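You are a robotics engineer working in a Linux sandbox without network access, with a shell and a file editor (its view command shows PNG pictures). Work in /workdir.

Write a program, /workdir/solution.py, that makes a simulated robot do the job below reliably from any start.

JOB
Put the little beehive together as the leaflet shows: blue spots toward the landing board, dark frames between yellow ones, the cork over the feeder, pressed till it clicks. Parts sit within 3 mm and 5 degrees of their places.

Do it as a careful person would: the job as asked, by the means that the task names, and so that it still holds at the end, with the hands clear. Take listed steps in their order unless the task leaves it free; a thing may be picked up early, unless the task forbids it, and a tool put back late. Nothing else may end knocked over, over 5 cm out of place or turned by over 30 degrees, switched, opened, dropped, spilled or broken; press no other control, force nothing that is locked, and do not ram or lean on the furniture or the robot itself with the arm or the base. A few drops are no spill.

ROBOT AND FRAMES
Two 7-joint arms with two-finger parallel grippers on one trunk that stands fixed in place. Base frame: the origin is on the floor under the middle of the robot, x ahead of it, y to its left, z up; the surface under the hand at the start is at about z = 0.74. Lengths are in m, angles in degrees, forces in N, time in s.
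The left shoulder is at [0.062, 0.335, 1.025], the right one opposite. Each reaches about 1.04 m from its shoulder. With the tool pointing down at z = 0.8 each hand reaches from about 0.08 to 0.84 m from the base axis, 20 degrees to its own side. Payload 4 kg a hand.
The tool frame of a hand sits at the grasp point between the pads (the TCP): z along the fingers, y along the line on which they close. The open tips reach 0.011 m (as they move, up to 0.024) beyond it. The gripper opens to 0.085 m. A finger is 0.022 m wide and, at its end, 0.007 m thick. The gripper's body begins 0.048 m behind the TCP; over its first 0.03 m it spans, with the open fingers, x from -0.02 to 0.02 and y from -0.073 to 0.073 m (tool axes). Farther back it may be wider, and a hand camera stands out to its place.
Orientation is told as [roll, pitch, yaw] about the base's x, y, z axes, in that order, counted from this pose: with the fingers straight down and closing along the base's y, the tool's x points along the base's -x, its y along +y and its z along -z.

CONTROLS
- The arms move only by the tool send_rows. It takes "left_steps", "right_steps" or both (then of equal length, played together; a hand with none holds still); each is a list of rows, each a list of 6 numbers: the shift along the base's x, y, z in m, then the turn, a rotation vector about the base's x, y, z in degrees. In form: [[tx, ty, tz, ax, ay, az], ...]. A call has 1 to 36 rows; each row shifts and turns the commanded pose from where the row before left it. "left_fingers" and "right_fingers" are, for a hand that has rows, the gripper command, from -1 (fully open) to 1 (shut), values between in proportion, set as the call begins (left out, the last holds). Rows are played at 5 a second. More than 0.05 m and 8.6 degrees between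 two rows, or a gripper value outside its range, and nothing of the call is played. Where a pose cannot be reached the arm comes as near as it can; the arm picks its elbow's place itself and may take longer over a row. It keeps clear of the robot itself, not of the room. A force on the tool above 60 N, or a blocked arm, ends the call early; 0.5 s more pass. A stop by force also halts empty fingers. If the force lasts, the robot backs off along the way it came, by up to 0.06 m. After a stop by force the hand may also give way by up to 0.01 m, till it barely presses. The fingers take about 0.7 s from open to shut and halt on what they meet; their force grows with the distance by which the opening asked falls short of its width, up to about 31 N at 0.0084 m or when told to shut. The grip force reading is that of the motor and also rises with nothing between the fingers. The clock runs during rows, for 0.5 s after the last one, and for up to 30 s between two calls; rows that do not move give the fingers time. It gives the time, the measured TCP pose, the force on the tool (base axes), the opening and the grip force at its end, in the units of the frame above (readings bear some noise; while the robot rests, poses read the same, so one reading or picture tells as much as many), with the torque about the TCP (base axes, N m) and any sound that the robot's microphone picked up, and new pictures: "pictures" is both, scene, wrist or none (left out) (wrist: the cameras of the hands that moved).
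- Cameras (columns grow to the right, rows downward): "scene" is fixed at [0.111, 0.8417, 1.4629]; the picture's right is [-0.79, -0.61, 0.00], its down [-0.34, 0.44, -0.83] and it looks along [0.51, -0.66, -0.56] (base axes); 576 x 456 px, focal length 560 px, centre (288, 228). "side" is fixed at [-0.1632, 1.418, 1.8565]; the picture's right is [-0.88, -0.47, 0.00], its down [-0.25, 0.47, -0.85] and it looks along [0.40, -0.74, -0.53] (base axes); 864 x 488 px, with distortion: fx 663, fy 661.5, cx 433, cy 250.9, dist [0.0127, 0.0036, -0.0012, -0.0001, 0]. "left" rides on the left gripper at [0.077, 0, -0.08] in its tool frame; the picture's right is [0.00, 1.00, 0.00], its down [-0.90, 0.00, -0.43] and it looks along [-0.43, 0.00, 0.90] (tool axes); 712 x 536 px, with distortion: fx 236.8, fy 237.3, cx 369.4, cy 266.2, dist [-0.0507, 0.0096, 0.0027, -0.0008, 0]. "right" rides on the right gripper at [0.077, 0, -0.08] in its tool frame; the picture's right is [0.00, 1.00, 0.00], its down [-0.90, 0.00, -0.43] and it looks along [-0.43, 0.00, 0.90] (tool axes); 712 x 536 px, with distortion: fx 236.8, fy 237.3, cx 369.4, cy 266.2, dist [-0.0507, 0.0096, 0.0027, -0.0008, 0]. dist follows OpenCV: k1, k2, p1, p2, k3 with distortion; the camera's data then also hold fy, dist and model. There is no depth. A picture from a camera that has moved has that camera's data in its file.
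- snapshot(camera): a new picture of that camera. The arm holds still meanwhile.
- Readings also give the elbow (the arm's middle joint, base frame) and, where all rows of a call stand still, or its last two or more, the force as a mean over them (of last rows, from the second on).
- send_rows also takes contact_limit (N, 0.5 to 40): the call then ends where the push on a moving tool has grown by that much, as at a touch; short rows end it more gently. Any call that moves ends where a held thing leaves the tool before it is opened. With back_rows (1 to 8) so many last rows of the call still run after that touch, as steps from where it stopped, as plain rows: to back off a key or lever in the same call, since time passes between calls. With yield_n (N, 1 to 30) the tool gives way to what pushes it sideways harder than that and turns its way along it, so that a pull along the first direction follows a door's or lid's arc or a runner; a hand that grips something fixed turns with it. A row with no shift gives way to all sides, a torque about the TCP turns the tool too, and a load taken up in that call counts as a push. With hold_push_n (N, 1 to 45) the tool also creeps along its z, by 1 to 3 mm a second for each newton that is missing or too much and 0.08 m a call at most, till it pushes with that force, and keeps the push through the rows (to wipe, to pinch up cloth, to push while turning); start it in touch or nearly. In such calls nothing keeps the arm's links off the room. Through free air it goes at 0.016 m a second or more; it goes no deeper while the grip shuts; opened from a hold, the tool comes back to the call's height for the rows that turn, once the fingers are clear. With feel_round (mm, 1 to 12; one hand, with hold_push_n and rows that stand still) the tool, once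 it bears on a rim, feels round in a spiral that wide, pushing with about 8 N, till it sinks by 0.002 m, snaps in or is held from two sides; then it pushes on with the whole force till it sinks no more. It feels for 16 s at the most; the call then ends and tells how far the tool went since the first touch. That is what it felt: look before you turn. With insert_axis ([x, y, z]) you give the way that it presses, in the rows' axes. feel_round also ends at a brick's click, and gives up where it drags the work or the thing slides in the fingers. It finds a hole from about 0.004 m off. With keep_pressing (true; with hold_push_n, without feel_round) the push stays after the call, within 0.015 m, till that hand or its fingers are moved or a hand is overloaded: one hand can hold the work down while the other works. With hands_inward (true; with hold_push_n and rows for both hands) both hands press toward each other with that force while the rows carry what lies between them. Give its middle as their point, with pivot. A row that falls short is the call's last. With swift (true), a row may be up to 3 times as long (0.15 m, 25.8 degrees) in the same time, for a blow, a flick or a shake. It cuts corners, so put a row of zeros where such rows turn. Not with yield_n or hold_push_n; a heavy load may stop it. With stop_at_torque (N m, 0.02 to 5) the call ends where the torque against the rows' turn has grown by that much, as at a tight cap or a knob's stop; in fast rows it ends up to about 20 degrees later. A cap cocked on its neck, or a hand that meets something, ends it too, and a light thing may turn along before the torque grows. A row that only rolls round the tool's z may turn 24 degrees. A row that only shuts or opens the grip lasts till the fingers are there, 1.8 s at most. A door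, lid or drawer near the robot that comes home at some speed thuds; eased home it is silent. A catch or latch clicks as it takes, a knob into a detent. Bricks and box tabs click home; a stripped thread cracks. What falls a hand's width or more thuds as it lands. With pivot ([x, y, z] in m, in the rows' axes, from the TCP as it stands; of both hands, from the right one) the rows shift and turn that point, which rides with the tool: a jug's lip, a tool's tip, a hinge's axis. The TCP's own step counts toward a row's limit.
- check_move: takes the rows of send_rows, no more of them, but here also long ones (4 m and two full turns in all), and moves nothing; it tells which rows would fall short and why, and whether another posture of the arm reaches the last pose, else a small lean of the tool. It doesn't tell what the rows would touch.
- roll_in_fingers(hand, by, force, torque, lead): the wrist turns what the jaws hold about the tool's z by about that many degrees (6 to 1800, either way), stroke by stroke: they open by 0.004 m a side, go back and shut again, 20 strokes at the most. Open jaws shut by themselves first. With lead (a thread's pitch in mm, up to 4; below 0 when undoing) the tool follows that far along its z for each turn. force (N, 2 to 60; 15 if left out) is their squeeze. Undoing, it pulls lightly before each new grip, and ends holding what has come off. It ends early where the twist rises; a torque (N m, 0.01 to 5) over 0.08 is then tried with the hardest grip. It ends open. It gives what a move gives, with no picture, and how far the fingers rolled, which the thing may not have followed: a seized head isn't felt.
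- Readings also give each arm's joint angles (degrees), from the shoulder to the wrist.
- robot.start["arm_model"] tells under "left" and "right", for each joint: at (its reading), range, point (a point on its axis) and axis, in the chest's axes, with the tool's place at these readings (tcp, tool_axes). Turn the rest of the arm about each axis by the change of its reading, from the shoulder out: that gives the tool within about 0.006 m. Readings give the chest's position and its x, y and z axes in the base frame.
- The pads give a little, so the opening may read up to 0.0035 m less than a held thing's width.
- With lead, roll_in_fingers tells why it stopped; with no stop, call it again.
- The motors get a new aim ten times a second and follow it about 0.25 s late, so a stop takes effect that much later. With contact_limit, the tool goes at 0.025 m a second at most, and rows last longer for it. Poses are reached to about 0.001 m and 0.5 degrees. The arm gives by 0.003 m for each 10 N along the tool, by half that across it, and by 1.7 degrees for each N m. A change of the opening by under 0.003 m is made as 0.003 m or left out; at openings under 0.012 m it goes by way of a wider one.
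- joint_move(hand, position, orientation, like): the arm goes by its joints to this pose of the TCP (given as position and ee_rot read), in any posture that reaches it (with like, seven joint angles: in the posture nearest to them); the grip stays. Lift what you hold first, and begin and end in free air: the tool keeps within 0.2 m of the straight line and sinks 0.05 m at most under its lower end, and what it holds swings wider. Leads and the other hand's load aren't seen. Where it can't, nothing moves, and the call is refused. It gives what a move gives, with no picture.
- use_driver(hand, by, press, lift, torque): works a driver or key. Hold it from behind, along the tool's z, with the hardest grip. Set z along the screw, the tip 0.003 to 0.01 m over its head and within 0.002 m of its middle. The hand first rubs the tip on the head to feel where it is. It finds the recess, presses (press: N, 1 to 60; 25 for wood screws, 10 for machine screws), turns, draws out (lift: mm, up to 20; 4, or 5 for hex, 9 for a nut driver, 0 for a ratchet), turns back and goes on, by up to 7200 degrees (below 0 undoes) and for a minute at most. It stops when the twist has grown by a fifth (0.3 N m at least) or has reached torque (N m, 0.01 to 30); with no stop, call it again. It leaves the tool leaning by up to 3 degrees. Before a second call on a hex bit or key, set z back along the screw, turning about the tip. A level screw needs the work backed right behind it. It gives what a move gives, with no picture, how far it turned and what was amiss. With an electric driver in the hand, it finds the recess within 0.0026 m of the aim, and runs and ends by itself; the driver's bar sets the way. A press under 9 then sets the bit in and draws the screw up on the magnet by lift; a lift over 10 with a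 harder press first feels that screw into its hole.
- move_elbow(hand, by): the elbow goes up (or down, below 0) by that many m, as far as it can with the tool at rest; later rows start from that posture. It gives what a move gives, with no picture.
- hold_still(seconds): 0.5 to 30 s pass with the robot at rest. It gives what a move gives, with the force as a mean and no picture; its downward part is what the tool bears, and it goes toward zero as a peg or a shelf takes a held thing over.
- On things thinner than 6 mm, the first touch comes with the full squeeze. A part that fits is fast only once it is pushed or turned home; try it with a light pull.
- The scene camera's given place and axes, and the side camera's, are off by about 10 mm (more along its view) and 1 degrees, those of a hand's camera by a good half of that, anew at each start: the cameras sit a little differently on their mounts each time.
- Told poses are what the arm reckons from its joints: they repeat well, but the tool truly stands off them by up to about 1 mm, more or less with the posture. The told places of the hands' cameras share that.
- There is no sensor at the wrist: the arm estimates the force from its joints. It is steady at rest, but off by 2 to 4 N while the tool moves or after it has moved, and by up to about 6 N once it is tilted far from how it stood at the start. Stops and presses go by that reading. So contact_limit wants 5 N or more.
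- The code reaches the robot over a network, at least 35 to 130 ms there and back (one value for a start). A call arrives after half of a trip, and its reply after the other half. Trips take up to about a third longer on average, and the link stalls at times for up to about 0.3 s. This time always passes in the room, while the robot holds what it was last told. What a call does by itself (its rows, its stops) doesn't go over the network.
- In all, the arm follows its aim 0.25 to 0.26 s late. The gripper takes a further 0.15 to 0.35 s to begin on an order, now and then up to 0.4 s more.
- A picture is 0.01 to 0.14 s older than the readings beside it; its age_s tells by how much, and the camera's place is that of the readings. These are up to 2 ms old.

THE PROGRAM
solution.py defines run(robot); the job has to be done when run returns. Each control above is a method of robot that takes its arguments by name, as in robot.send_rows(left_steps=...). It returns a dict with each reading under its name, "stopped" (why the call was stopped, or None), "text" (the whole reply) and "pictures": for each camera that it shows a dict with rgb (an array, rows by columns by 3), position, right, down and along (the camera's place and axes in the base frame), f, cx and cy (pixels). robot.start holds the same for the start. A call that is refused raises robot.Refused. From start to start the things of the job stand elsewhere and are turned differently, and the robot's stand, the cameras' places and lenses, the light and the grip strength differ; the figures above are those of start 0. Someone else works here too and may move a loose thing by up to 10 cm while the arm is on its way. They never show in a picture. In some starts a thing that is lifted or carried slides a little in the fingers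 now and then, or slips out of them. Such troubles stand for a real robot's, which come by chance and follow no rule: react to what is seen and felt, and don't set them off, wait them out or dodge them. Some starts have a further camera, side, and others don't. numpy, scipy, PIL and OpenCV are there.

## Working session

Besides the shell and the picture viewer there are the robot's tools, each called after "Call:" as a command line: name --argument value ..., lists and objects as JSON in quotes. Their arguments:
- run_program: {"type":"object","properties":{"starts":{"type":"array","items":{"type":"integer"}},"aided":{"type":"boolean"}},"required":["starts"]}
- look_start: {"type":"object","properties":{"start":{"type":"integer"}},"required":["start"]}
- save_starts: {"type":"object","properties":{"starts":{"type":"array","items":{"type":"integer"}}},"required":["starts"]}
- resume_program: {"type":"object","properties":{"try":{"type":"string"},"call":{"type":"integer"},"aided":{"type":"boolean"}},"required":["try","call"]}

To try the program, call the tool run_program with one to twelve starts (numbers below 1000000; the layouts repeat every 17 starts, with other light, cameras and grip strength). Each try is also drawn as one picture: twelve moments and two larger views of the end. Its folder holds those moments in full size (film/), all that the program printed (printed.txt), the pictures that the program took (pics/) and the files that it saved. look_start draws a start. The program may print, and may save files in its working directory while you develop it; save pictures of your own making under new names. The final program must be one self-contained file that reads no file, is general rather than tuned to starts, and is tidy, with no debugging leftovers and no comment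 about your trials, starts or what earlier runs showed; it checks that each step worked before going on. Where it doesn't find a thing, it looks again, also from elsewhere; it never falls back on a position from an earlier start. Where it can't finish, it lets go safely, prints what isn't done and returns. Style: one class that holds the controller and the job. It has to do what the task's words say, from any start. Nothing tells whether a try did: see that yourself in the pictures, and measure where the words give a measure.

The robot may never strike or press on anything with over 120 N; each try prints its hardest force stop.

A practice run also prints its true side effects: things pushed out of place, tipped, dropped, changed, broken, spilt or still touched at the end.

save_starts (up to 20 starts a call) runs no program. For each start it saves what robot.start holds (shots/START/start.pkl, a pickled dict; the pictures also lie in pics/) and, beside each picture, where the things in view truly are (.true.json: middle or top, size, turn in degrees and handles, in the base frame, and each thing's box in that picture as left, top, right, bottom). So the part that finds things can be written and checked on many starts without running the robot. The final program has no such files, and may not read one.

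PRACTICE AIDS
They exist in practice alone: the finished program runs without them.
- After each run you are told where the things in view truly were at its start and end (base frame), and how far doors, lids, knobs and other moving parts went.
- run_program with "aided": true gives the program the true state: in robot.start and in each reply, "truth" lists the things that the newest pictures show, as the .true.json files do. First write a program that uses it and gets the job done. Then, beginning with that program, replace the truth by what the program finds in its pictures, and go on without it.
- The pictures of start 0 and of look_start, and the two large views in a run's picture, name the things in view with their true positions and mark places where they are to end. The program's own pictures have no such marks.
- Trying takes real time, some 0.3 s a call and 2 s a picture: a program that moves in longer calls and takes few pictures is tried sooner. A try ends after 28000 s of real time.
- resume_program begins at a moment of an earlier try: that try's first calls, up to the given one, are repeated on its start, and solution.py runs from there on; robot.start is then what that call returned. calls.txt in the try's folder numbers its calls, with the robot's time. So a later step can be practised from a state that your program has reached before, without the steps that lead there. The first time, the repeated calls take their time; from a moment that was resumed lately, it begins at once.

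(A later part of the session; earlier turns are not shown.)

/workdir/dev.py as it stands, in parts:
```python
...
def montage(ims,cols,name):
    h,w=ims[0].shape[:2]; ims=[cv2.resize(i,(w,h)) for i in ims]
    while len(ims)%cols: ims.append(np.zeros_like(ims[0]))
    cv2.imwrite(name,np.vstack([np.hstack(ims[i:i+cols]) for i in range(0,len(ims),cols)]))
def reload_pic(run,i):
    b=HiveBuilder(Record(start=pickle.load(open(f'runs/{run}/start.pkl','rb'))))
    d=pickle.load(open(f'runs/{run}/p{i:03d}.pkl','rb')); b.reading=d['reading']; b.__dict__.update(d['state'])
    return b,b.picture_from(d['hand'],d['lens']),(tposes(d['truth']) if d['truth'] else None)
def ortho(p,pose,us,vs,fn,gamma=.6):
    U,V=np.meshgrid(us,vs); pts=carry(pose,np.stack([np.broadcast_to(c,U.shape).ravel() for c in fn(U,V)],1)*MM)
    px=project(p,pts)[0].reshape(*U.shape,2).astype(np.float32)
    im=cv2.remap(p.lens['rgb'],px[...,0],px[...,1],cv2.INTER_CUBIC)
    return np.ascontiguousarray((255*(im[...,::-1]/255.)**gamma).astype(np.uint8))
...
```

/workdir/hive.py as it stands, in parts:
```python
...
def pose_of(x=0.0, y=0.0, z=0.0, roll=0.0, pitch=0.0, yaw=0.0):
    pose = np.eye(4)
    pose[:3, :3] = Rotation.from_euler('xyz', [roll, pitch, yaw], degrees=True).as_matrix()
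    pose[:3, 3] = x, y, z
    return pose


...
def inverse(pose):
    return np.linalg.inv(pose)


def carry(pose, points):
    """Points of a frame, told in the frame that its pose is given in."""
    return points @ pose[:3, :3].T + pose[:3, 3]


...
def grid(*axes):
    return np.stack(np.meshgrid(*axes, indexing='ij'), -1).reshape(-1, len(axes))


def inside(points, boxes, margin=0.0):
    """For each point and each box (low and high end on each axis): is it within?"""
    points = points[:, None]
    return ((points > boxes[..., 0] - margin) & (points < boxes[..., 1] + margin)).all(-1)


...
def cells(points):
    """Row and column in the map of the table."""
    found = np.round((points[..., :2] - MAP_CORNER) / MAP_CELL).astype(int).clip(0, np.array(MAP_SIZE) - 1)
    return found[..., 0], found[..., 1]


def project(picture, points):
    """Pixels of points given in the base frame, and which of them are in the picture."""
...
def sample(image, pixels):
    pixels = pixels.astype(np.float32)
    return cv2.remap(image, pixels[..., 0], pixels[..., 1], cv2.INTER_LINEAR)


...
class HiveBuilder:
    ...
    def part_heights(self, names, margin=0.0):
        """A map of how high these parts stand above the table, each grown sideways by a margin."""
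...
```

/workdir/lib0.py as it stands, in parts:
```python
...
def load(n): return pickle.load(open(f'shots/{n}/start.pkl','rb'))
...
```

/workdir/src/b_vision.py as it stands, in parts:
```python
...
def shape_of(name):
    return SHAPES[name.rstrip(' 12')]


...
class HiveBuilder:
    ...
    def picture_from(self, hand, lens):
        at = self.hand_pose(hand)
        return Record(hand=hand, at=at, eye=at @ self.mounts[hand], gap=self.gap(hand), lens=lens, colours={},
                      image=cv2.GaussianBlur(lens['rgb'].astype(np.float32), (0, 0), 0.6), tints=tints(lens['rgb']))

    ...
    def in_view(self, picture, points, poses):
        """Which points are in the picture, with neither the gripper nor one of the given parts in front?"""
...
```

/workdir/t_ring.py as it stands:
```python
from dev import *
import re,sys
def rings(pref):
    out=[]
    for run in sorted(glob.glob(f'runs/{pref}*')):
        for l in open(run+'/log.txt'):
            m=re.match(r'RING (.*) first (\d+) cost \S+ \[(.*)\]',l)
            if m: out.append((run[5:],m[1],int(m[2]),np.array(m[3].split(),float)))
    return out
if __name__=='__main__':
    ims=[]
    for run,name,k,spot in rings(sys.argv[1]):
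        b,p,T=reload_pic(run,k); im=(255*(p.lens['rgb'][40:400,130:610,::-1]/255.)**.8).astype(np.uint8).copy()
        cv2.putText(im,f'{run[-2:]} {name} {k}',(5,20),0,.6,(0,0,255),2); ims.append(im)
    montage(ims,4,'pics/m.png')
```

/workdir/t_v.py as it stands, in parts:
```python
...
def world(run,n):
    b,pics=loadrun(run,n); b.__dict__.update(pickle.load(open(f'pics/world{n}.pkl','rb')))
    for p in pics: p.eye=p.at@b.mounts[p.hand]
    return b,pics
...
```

View /workdir/pics/m.png

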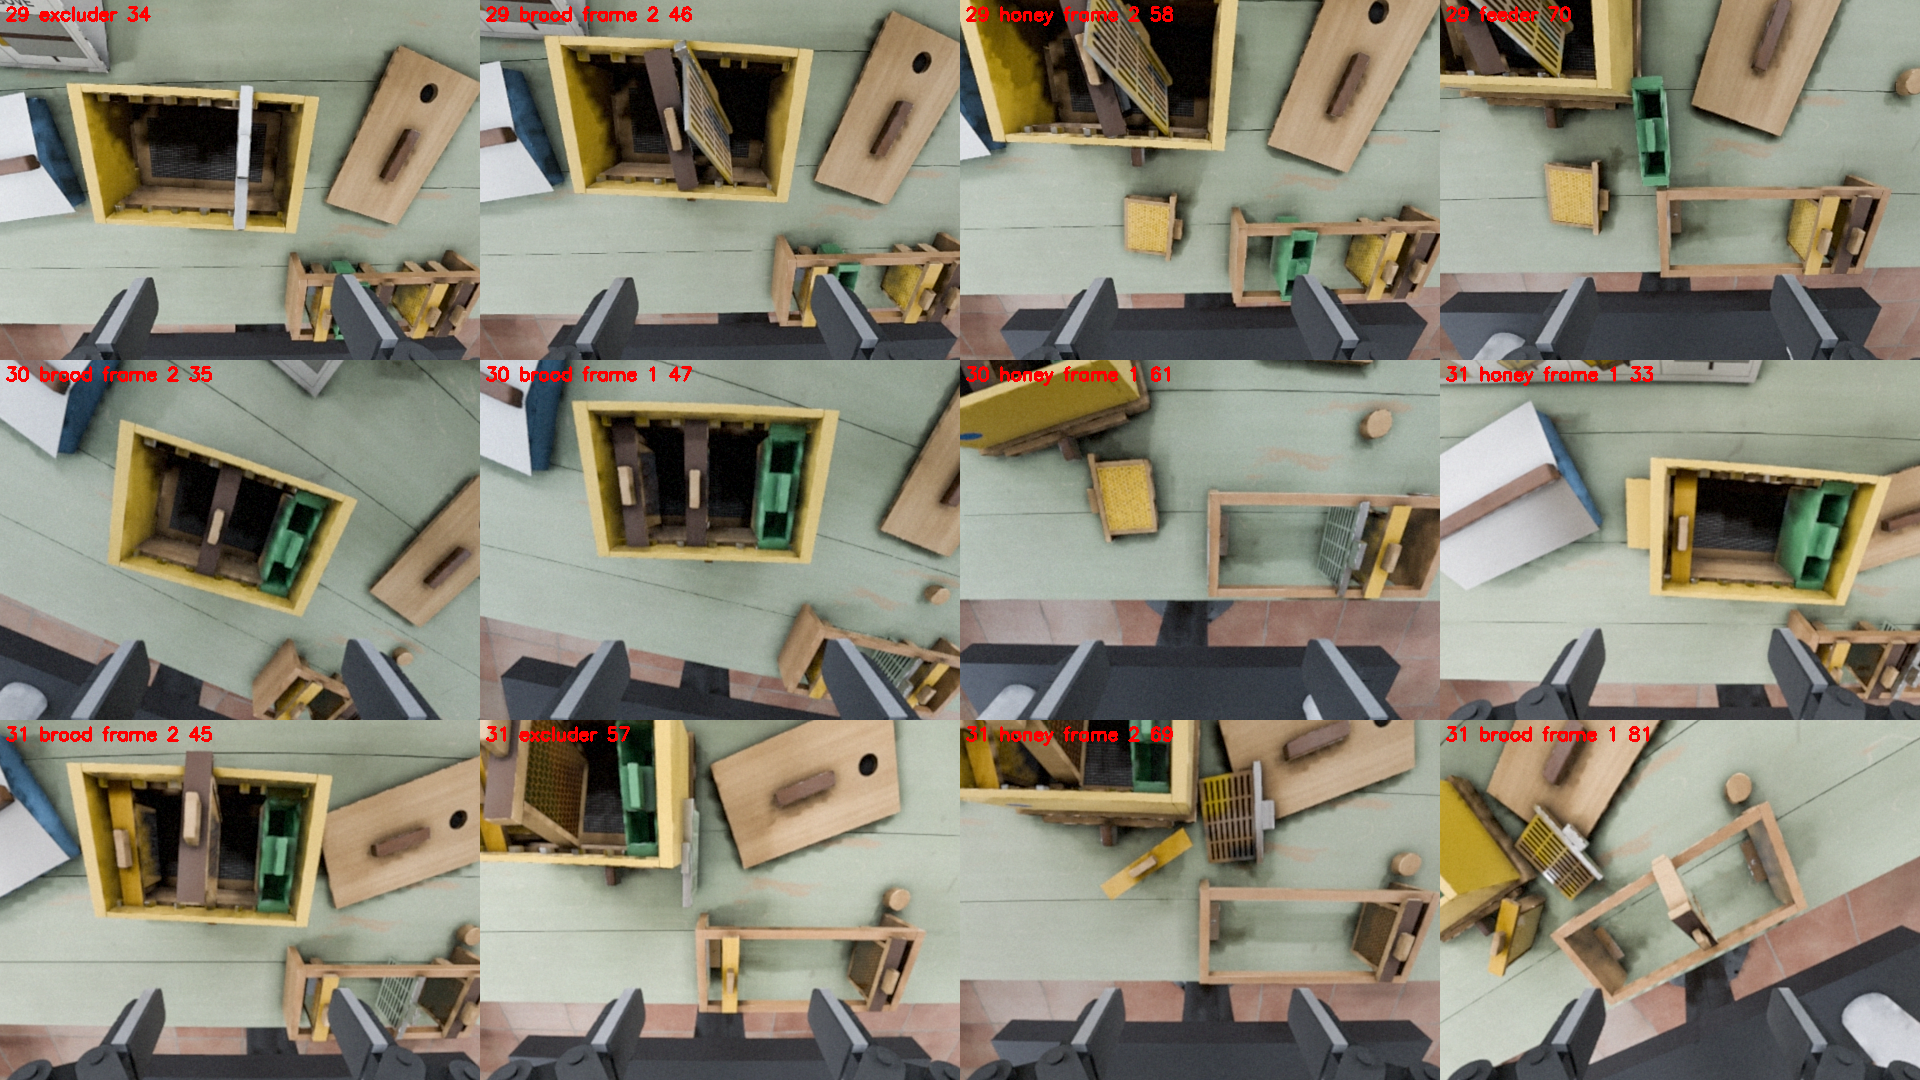

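```bash
cd /workdir; cat > t_st.py <<'E'
from t_ring import *
import time
def load_ring(run,k,n=8):
    b,p,T=reload_pic(run,k); pics=[]
    for i in range(k,k+n):
        d=pickle.load(open(f'runs/{run}/p{i:03d}.pkl','rb')); b.reading=d['reading']; pics.append(b.picture_from(d['hand'],d['lens']))
    return b,pics,d['truth']
def relief(self,pictures,win=5):
    slopes=np.arange(-160,161)/237
    rays=grid(slopes,slopes,[-1]); size=(len(slopes),)*2
    flats=[]
    for p in pictures:
        points=p.eye[:3,3]+rays
        seen=self.in_view(p,points,{}).reshape(size)
        flat=np.log(sample(p.image,project(p,points)[0].reshape(*size,2))+12)
        flat-=0.7*cv2.GaussianBlur(flat,(0,0),4)
        flats.append((flat,seen))
    clouds=[]
    for k,(p,(flat,seen)) in enumerate(zip(pictures,flats)):
        nearness=np.arange(1/(p.eye[2,3]-self.table+.012),1/.11,.05)
        costs=np.empty((len(nearness),*size),np.float32)
        for cost,near in zip(costs,nearness):
            offs=[]
            for j in (-2,-1,1,2):
                o=(k+j)%len(pictures)
                dx,dy=(p.eye-pictures[o].eye)[:2,3]*237*near
                M=np.array([[1,0,dy],[0,1,dx]])
                other=cv2.warpAffine(flats[o][0],M,size,flags=cv2.INTER_LINEAR|cv2.WARP_INVERSE_MAP)
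                off=np.minimum(cv2.transform(cv2.absdiff(flat,other),np.ones((1,3))/3),.12)
                offs.append(cv2.blur(off,(win,win)))
            a,b_,c,d=offs
            cost[:]=np.minimum(np.minimum(a+b_,c+d),b_+c)+.25*(a+b_+c+d)
        best=costs.argmin(0); low=costs.min(0)
        far=abs(np.arange(len(nearness))[:,None,None]-best)>5
        second=np.where(far,costs,9).min(0)
        ok=seen&(low<.8*second)&(best>0)
        pts=p.eye[:3,3]+rays.reshape(*size,3)/nearness[best][...,None]
        clouds.append(pts[ok])
    return clouds
def consistent(clouds,r=.0025,need=3):
    from scipy.spatial import cKDTree
    trees=[cKDTree(c) for c in clouds]; out=[]
    for c in clouds:
        n=sum(np.isfinite(t.query(c,distance_upper_bound=r)[0]) for t in trees); out.append(c[n>=need])
    return np.concatenate(out)
def topview(pts,spot,table,R=.2,cell=.001):
    n=int(2*R/cell); H=np.full((n,n),-1.); ij=((spot[:2]+R-pts[:,:2])/cell).astype(int); ok=((ij>=0)&(ij<n)).all(1)
    np.maximum.at(H,(ij[ok,0],ij[ok,1]),pts[ok,2]-table+.01)
    im=cv2.applyColorMap(np.clip(H/.22*255,0,255).astype(np.uint8),cv2.COLORMAP_TURBO); im[H<-.5]=0; return im
if __name__=='__main__':
    ims=[]; store={}
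    for run,name,k,spot in rings(sys.argv[1]):
        b,pics,T=load_ring(run,k); t=time.time(); cl=relief(b,pics); t1=time.time()-t; pts=consistent(cl); print(run,name,'%.1f %.1f'%(t1,time.time()-t),sum(map(len,cl)),len(pts))
        store[run,k]=pts.astype(np.float32); ims.append(topview(pts,spot,b.table))
    pickle.dump(store,open('clouds.pkl','wb')); montage(ims,4,'pics/m.png')
E
python t_st.py 023
```

```text
023_start29 excluder 5.8 6.5 192274 121092
023_start29 brood frame 2 5.5 6.1 172186 96886
023_start29 honey frame 2 5.4 6.3 232953 151365
023_start29 feeder 5.5 6.4 245432 161578
023_start30 brood frame 2 5.6 6.3 195235 122525
023_start30 brood frame 1 5.6 6.2 172960 104497
023_start30 honey frame 1 5.5 6.3 223876 148675
023_start31 honey frame 1 5.5 6.2 199740 119173
023_start31 brood frame 2 5.4 6.1 201084 121300
023_start31 excluder 5.3 6.1 240735 152575
023_start31 honey frame 2 5.3 6.2 223325 141828
023_start31 brood frame 1 5.6 6.5 240742 153222
```

View /workdir/pics/m.png

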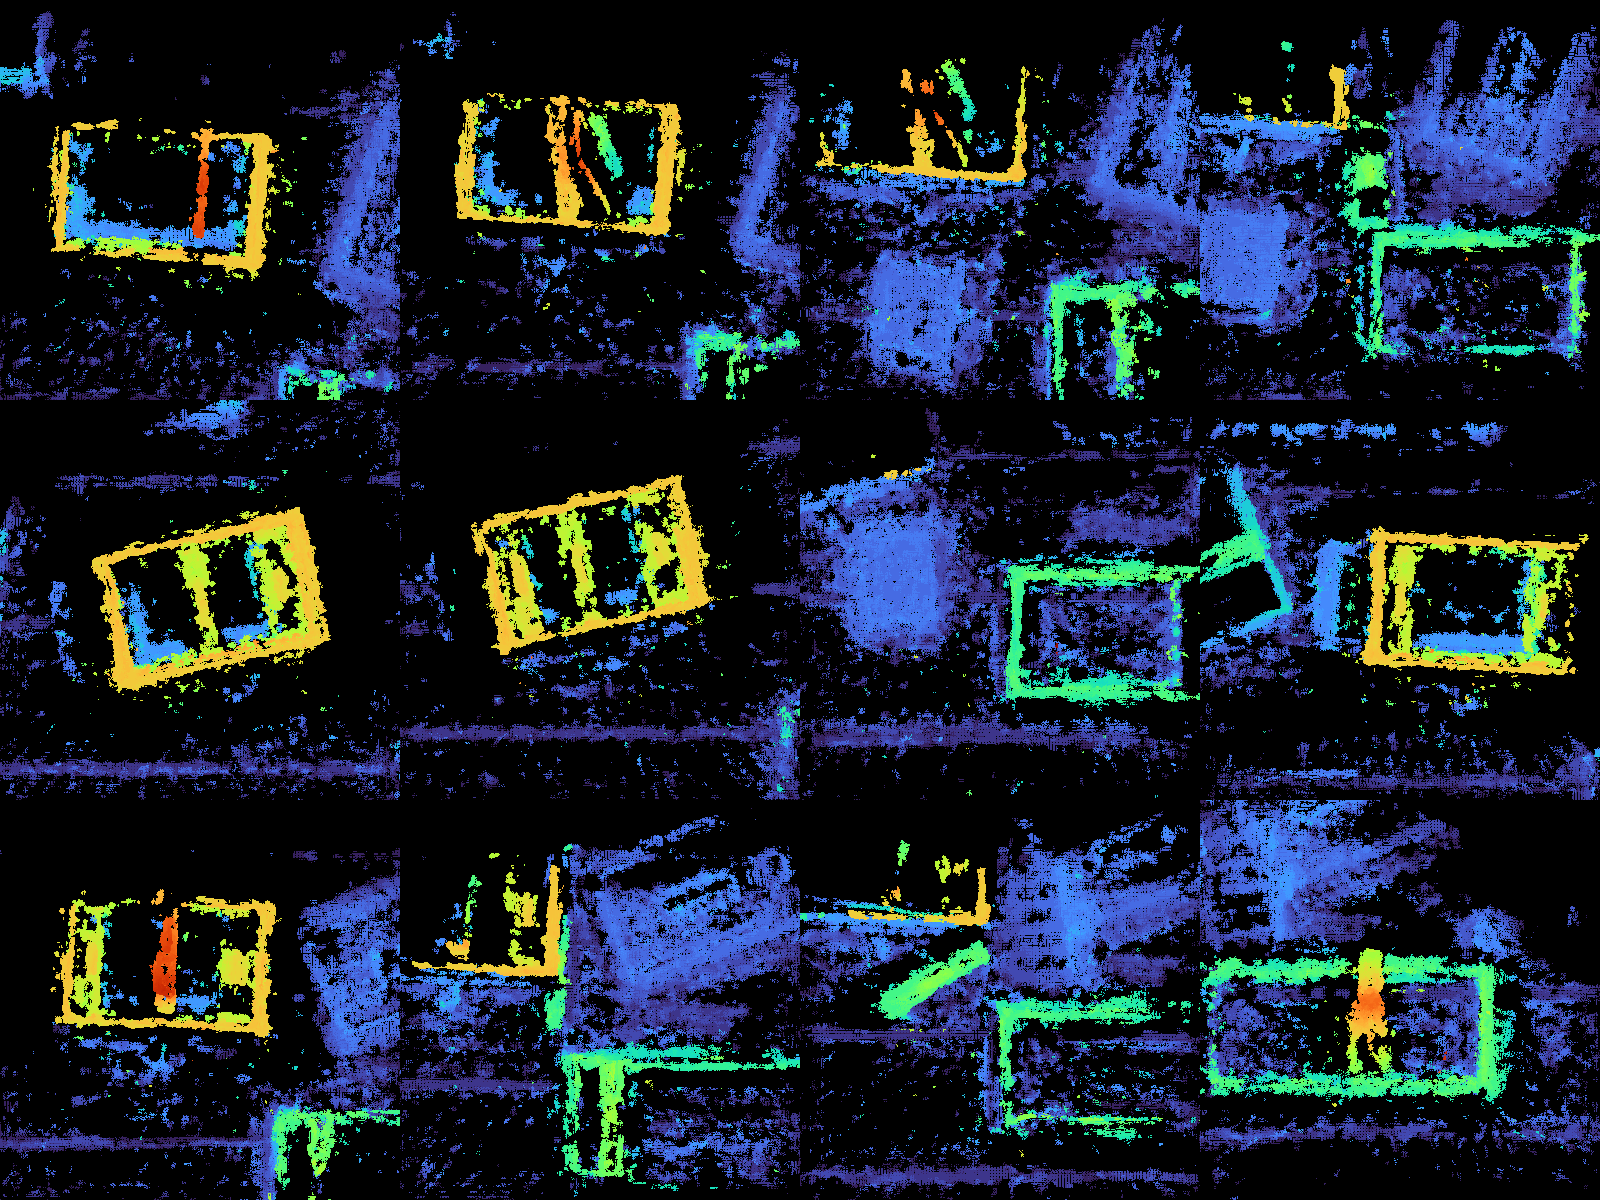

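```bash
cd /workdir; cat > t_z.py <<'E'
from t_st import *
ims=[]
def best(run,ks,P,us,vs,fn,g=.7):
    acc=[]
    for k in ks:
        b,p,T=reload_pic(run,k); acc.append(ortho(p,P,us,vs,fn,g).astype(float))
    im=np.mean(acc,0).astype(np.uint8)
    for u in range(-60,61,10):
        i=int(np.argmin(abs(us-u))); im[:6 if u else 14,i]=(0,0,255)
    for v in range(-70,31,10):
        i=int(np.argmin(abs(vs-v))); im[i,:6 if v else 14]=(0,0,255)
    return im
us=np.arange(-66,66,.25); vs=np.arange(30,-78,-.25)
# flat honey frames: centre of bbox is z=-23
for run,ks,c,yaw in (('023_start29',range(58,66),(.407,.1),129),('023_start30',range(61,69),(.473,.046),-142)):
    d=pickle.load(open(f'runs/{run}/p{ks[0]:03d}.pkl','rb')); print([t for t in d['truth'] if t['tilt']==90])
# hanging parts seen from the side
for run,ks,nm,sx in (('023_start30',range(61,69),'excluder',2),('023_start31',range(69,77),'brood frame 1',9),('023_start29',range(58,66),'feeder',14),('023_start29',range(70,78),'honey frame 1',9)):
    b,p,T=reload_pic(run,ks[0]); P=b.poses[nm]; s=np.sign(carry(inverse(P),p.eye[:3,3])[0])
    ds=[abs(carry(inverse(P),reload_pic(run,k)[1].eye[:3,3])[0]) for k in ks]; kk=[ks[i] for i in np.argsort(ds)[-2:]]
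    ims.append(best(run,kk,P,us,vs,lambda U,V:(s*sx,U,V)))
b,p,T=reload_pic('023_start30',62); ims.append(best('023_start30',range(61,69),pose_of(.473,.046,b.table+.019,yaw=-90+8)@pose_of(0,.023),us,vs,lambda U,V:(U,V,0)))
b,p,T=reload_pic('023_start31',70); ims.append(best('023_start31',range(69,77),pose_of(.562,-.022,b.table+.016,yaw=180)@pose_of(0,.023),us,vs,lambda U,V:(U,V,0)))
montage(ims,3,'pics/m.png')
E
python t_z.py
```

```text
[{'name': 'honey frame', 'centre': [0.407, 0.1, 0.75], 'size': [0.02, 0.114, 0.09], 'yaw': 129.0, 'tilt': 90, 'foot_top_z': [0.74, 0.76]}]
[{'name': 'honey frame', 'centre': [0.473, 0.046, 0.75], 'size': [0.02, 0.114, 0.09], 'yaw': -142.0, 'tilt': 90, 'foot_top_z': [0.74, 0.76]}]
```

View /workdir/pics/m.png

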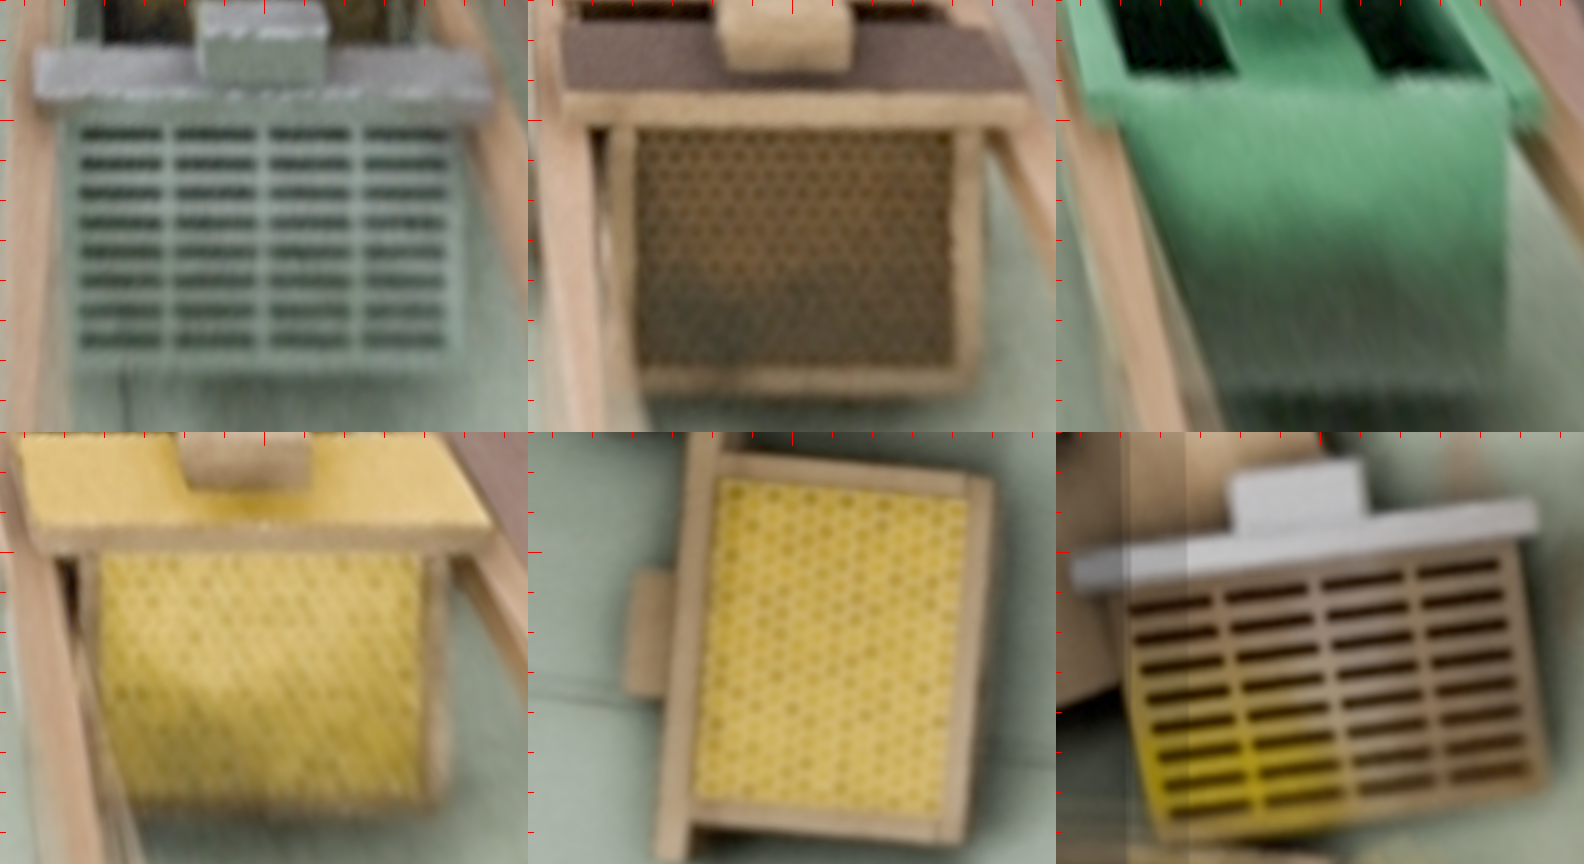

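```bash
cd /workdir; cat > t_res.py <<'E'
from t_st import *
C=pickle.load(open('clouds.pkl','rb'))
def residual(b,pts,tol=.007):
    pts=pts[np.unique(np.round(pts/.002).astype(int)@[1,2000,4000000],return_index=True)[1]]
    ok=(pts[:,2]>b.table+.006)&b.bare_table[cells(pts)]
    for n,P in b.poses.items(): ok&=~inside(carry(inverse(P),pts),shape_of(n).boxes,tol).any(1)
    return pts[ok]
if __name__=='__main__':
  ims=[]
  for run,name,k,spot in rings('023'):
    b,pics,T=load_ring(run,k,1); b.bare_table=pickle.load(open(f'runs/{run}/world.pkl','rb'))['bare_table']
    pts=C[run,k]; R=residual(b,pts); ims.append(topview(R,spot,b.table,cell=.002))
    near=pts[(pts[:,2]<b.table+.02)&(b.part_heights(b.poses,.02)[cells(pts)]==0)]; print(len(R),np.percentile(near[:,2]-b.table,[10,50,90,98])*1e3)
  montage([cv2.resize(i,None,fx=2,fy=2,interpolation=0) for i in ims],4,'pics/m.png')
E
python t_res.py
```

```text
7050 [-5.577  0.643 12.468 18.077]
8279 [-5.561  0.671 12.489 18.098]
17718 [-5.553 12.389 18.098 18.194]
19893 [-5.532  6.736 18.188 18.204]
8083 [-5.587  0.633 12.492 18.107]
7658 [-5.573  0.63   6.646 17.969]
18064 [-5.559  6.648 18.065 18.174]
9284 [-5.569  0.667 17.872 18.089]
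10990 [-5.567  0.644 12.435 18.037]
14332 [-5.574  0.651 12.448 18.053]
16249 [-5.565  0.683 12.472 18.063]
20383 [-5.567  6.58  12.472 18.031]
```

View /workdir/pics/m.png

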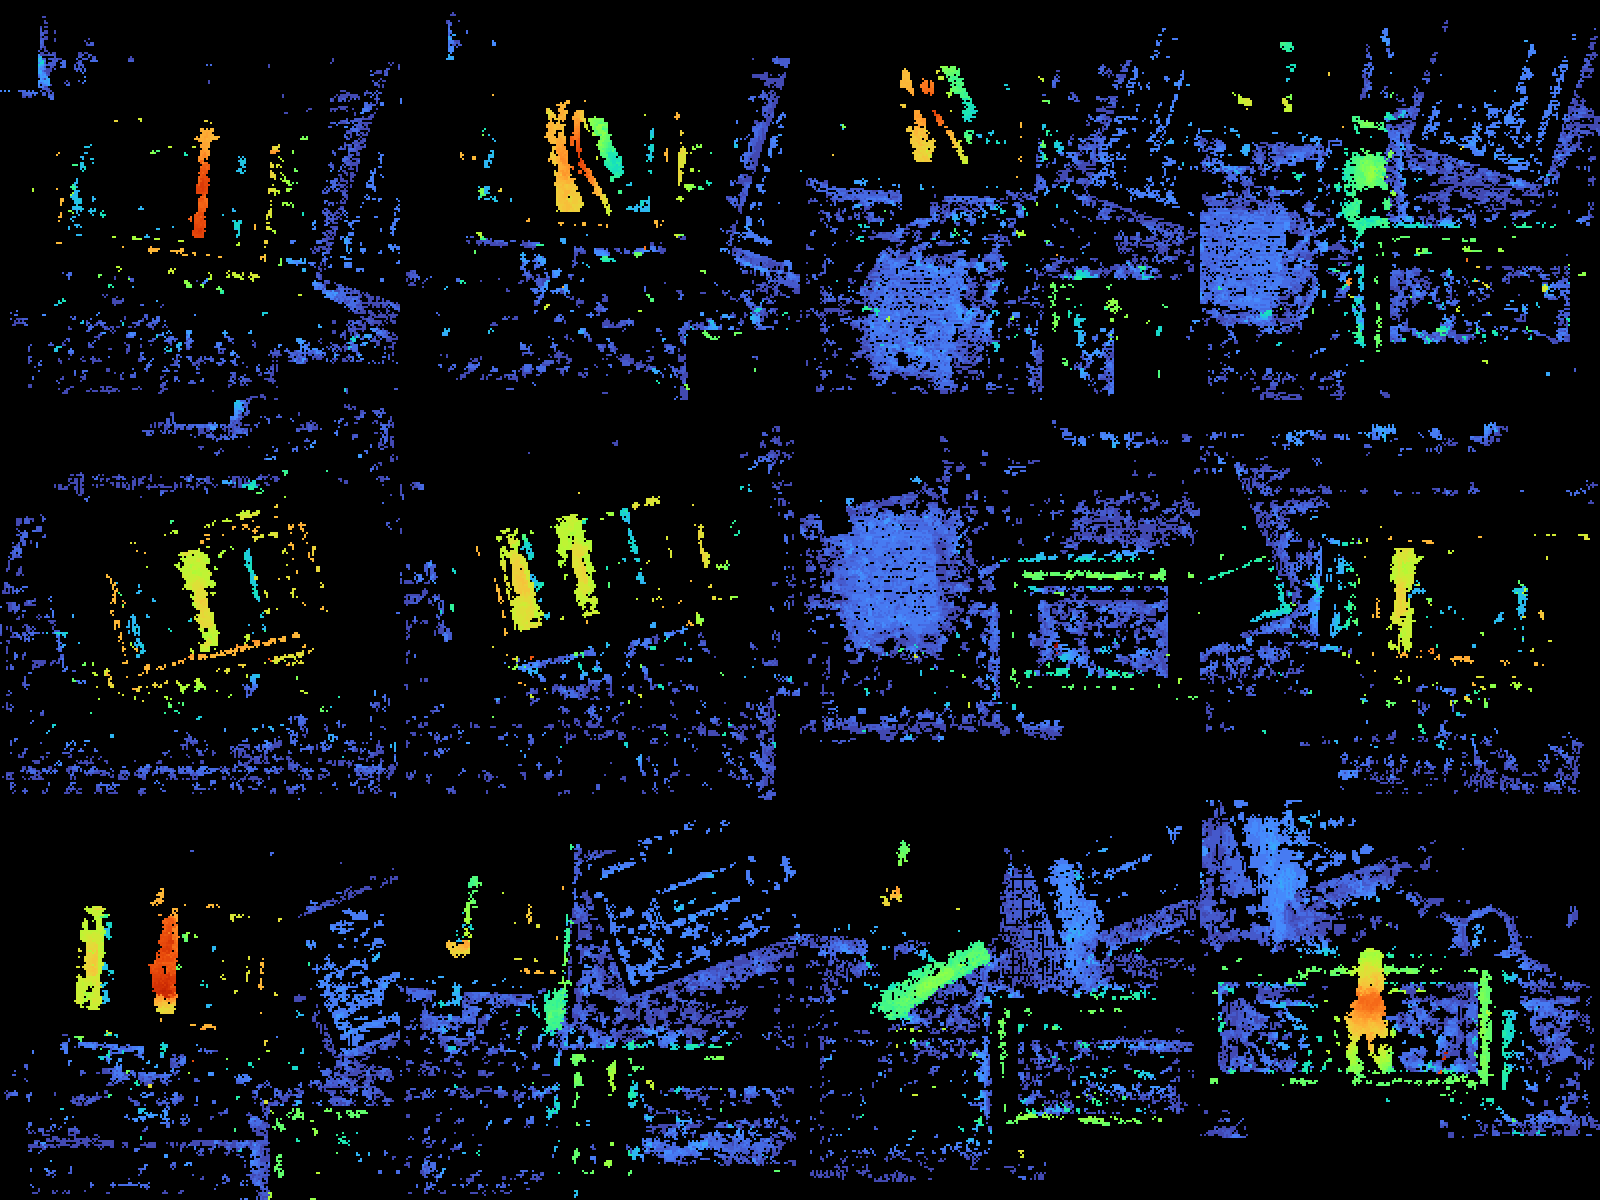

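```bash
cd /workdir; cat > t_st2.py <<'E'
from t_st import *
from scipy.spatial import cKDTree
def edge_cloud(self,pictures):
    slopes=np.arange(-160,161)/237
    rays=grid(slopes,slopes,[-1]); size=(len(slopes),)*2
    views=[]
    for p in pictures:
        points=p.eye[:3,3]+rays
        flat=np.log(sample(p.image,project(p,points)[0].reshape(*size,2))+25)
        gx,gy=(cv2.Sobel(flat,cv2.CV_32F,*o)/8 for o in ((1,0),(0,1)))
        seen=self.in_view(p,points,{}).reshape(size)
        edges=(cv2.Canny(np.int16(gx*1000),np.int16(gy*1000),25,45,L2gradient=True)>0)&seen
        views.append(Record(flat=flat,gx=gx,gy=gy,edges=edges))
    clouds=[]
    for p,v in zip(pictures,views):
        rows,cols=np.nonzero(v.edges)
        nearness=np.arange(1/(p.eye[2,3]-self.table+.012),1/.11,.025)
        costs=[]
        size_=(abs(v.gx)+abs(v.gy))[rows,cols].sum(1)[:,None]
        for q,w in zip(pictures,views):
            if q is p: continue
            dx,dy=(p.eye-q.eye)[:2,3]*237
            px=np.dstack([cols[:,None]+dy*nearness,rows[:,None]+dx*nearness]).astype(np.float32)
            off=sum(k*abs(sample(getattr(w,n),px)-getattr(v,n)[rows,cols][:,None]) for n,k in (('flat',.4),('gx',1),('gy',1)))
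            costs.append(np.minimum((off[...,0]+off[...,1]+off[...,2])/size_,1))
        cost=np.mean(costs,0)
        best=cost.argmin(1); low=cost.min(1)
        second=np.where(abs(np.arange(len(nearness))-best[:,None])>6,cost,9).min(1)
        ok=(low<.72)&(low<second-.08)&(best>0)
        clouds.append((p.eye[:3,3]+rays.reshape(*size,3)[rows,cols]/nearness[best][:,None])[ok])
    return clouds
def residual(b,pts,tol=.004):
    pts=pts[np.unique(np.round(pts/.002).astype(int)@[1,2000,4000000],return_index=True)[1]]
    ok=(pts[:,2]>b.table+.005)&b.bare_table[cells(pts)]
    for n,P in b.poses.items(): ok&=~inside(carry(inverse(P),pts),shape_of(n).boxes,tol).any(1)
    return pts[ok]
if __name__=='__main__':
    ims=[]; store={}
    for run,name,k,spot in rings(sys.argv[1]):
        b,pics,T=load_ring(run,k); b.bare_table=pickle.load(open(f'runs/{run}/world.pkl','rb'))['bare_table']
        t=time.time(); cl=edge_cloud(b,pics); t1=time.time()-t; pts=consistent(cl,.002,3); R=residual(b,pts); print(run,name,'%.1f'%t1,sum(map(len,cl)),len(pts),len(R))
        store[run,k]=pts.astype(np.float32); im=topview(R,spot,b.table); g=topview(pts,spot,b.table).any(-1)&~im.any(-1); im[g]=70; ims.append(im)
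    pickle.dump(store,open('clouds.pkl','wb')); montage(ims,4,'pics/m.png')
E
python t_st2.py 023
```

```text
023_start29 excluder 8.3 17713 11573 516
023_start29 brood frame 2 8.1 16744 11226 1272
023_start29 honey frame 2 8.4 20384 12074 1828
023_start29 feeder 8.1 20535 11739 2407
023_start30 brood frame 2 7.8 20940 14967 599
023_start30 brood frame 1 7.1 17870 12782 1213
023_start30 honey frame 1 8.6 17964 9244 1757
023_start31 honey frame 1 8.7 17943 10826 757
023_start31 brood frame 2 8.6 15454 10183 1135
023_start31 excluder 7.3 16875 9539 945
023_start31 honey frame 2 8.4 25558 17828 3733
023_start31 brood frame 1 8.3 23130 14435 3303
```

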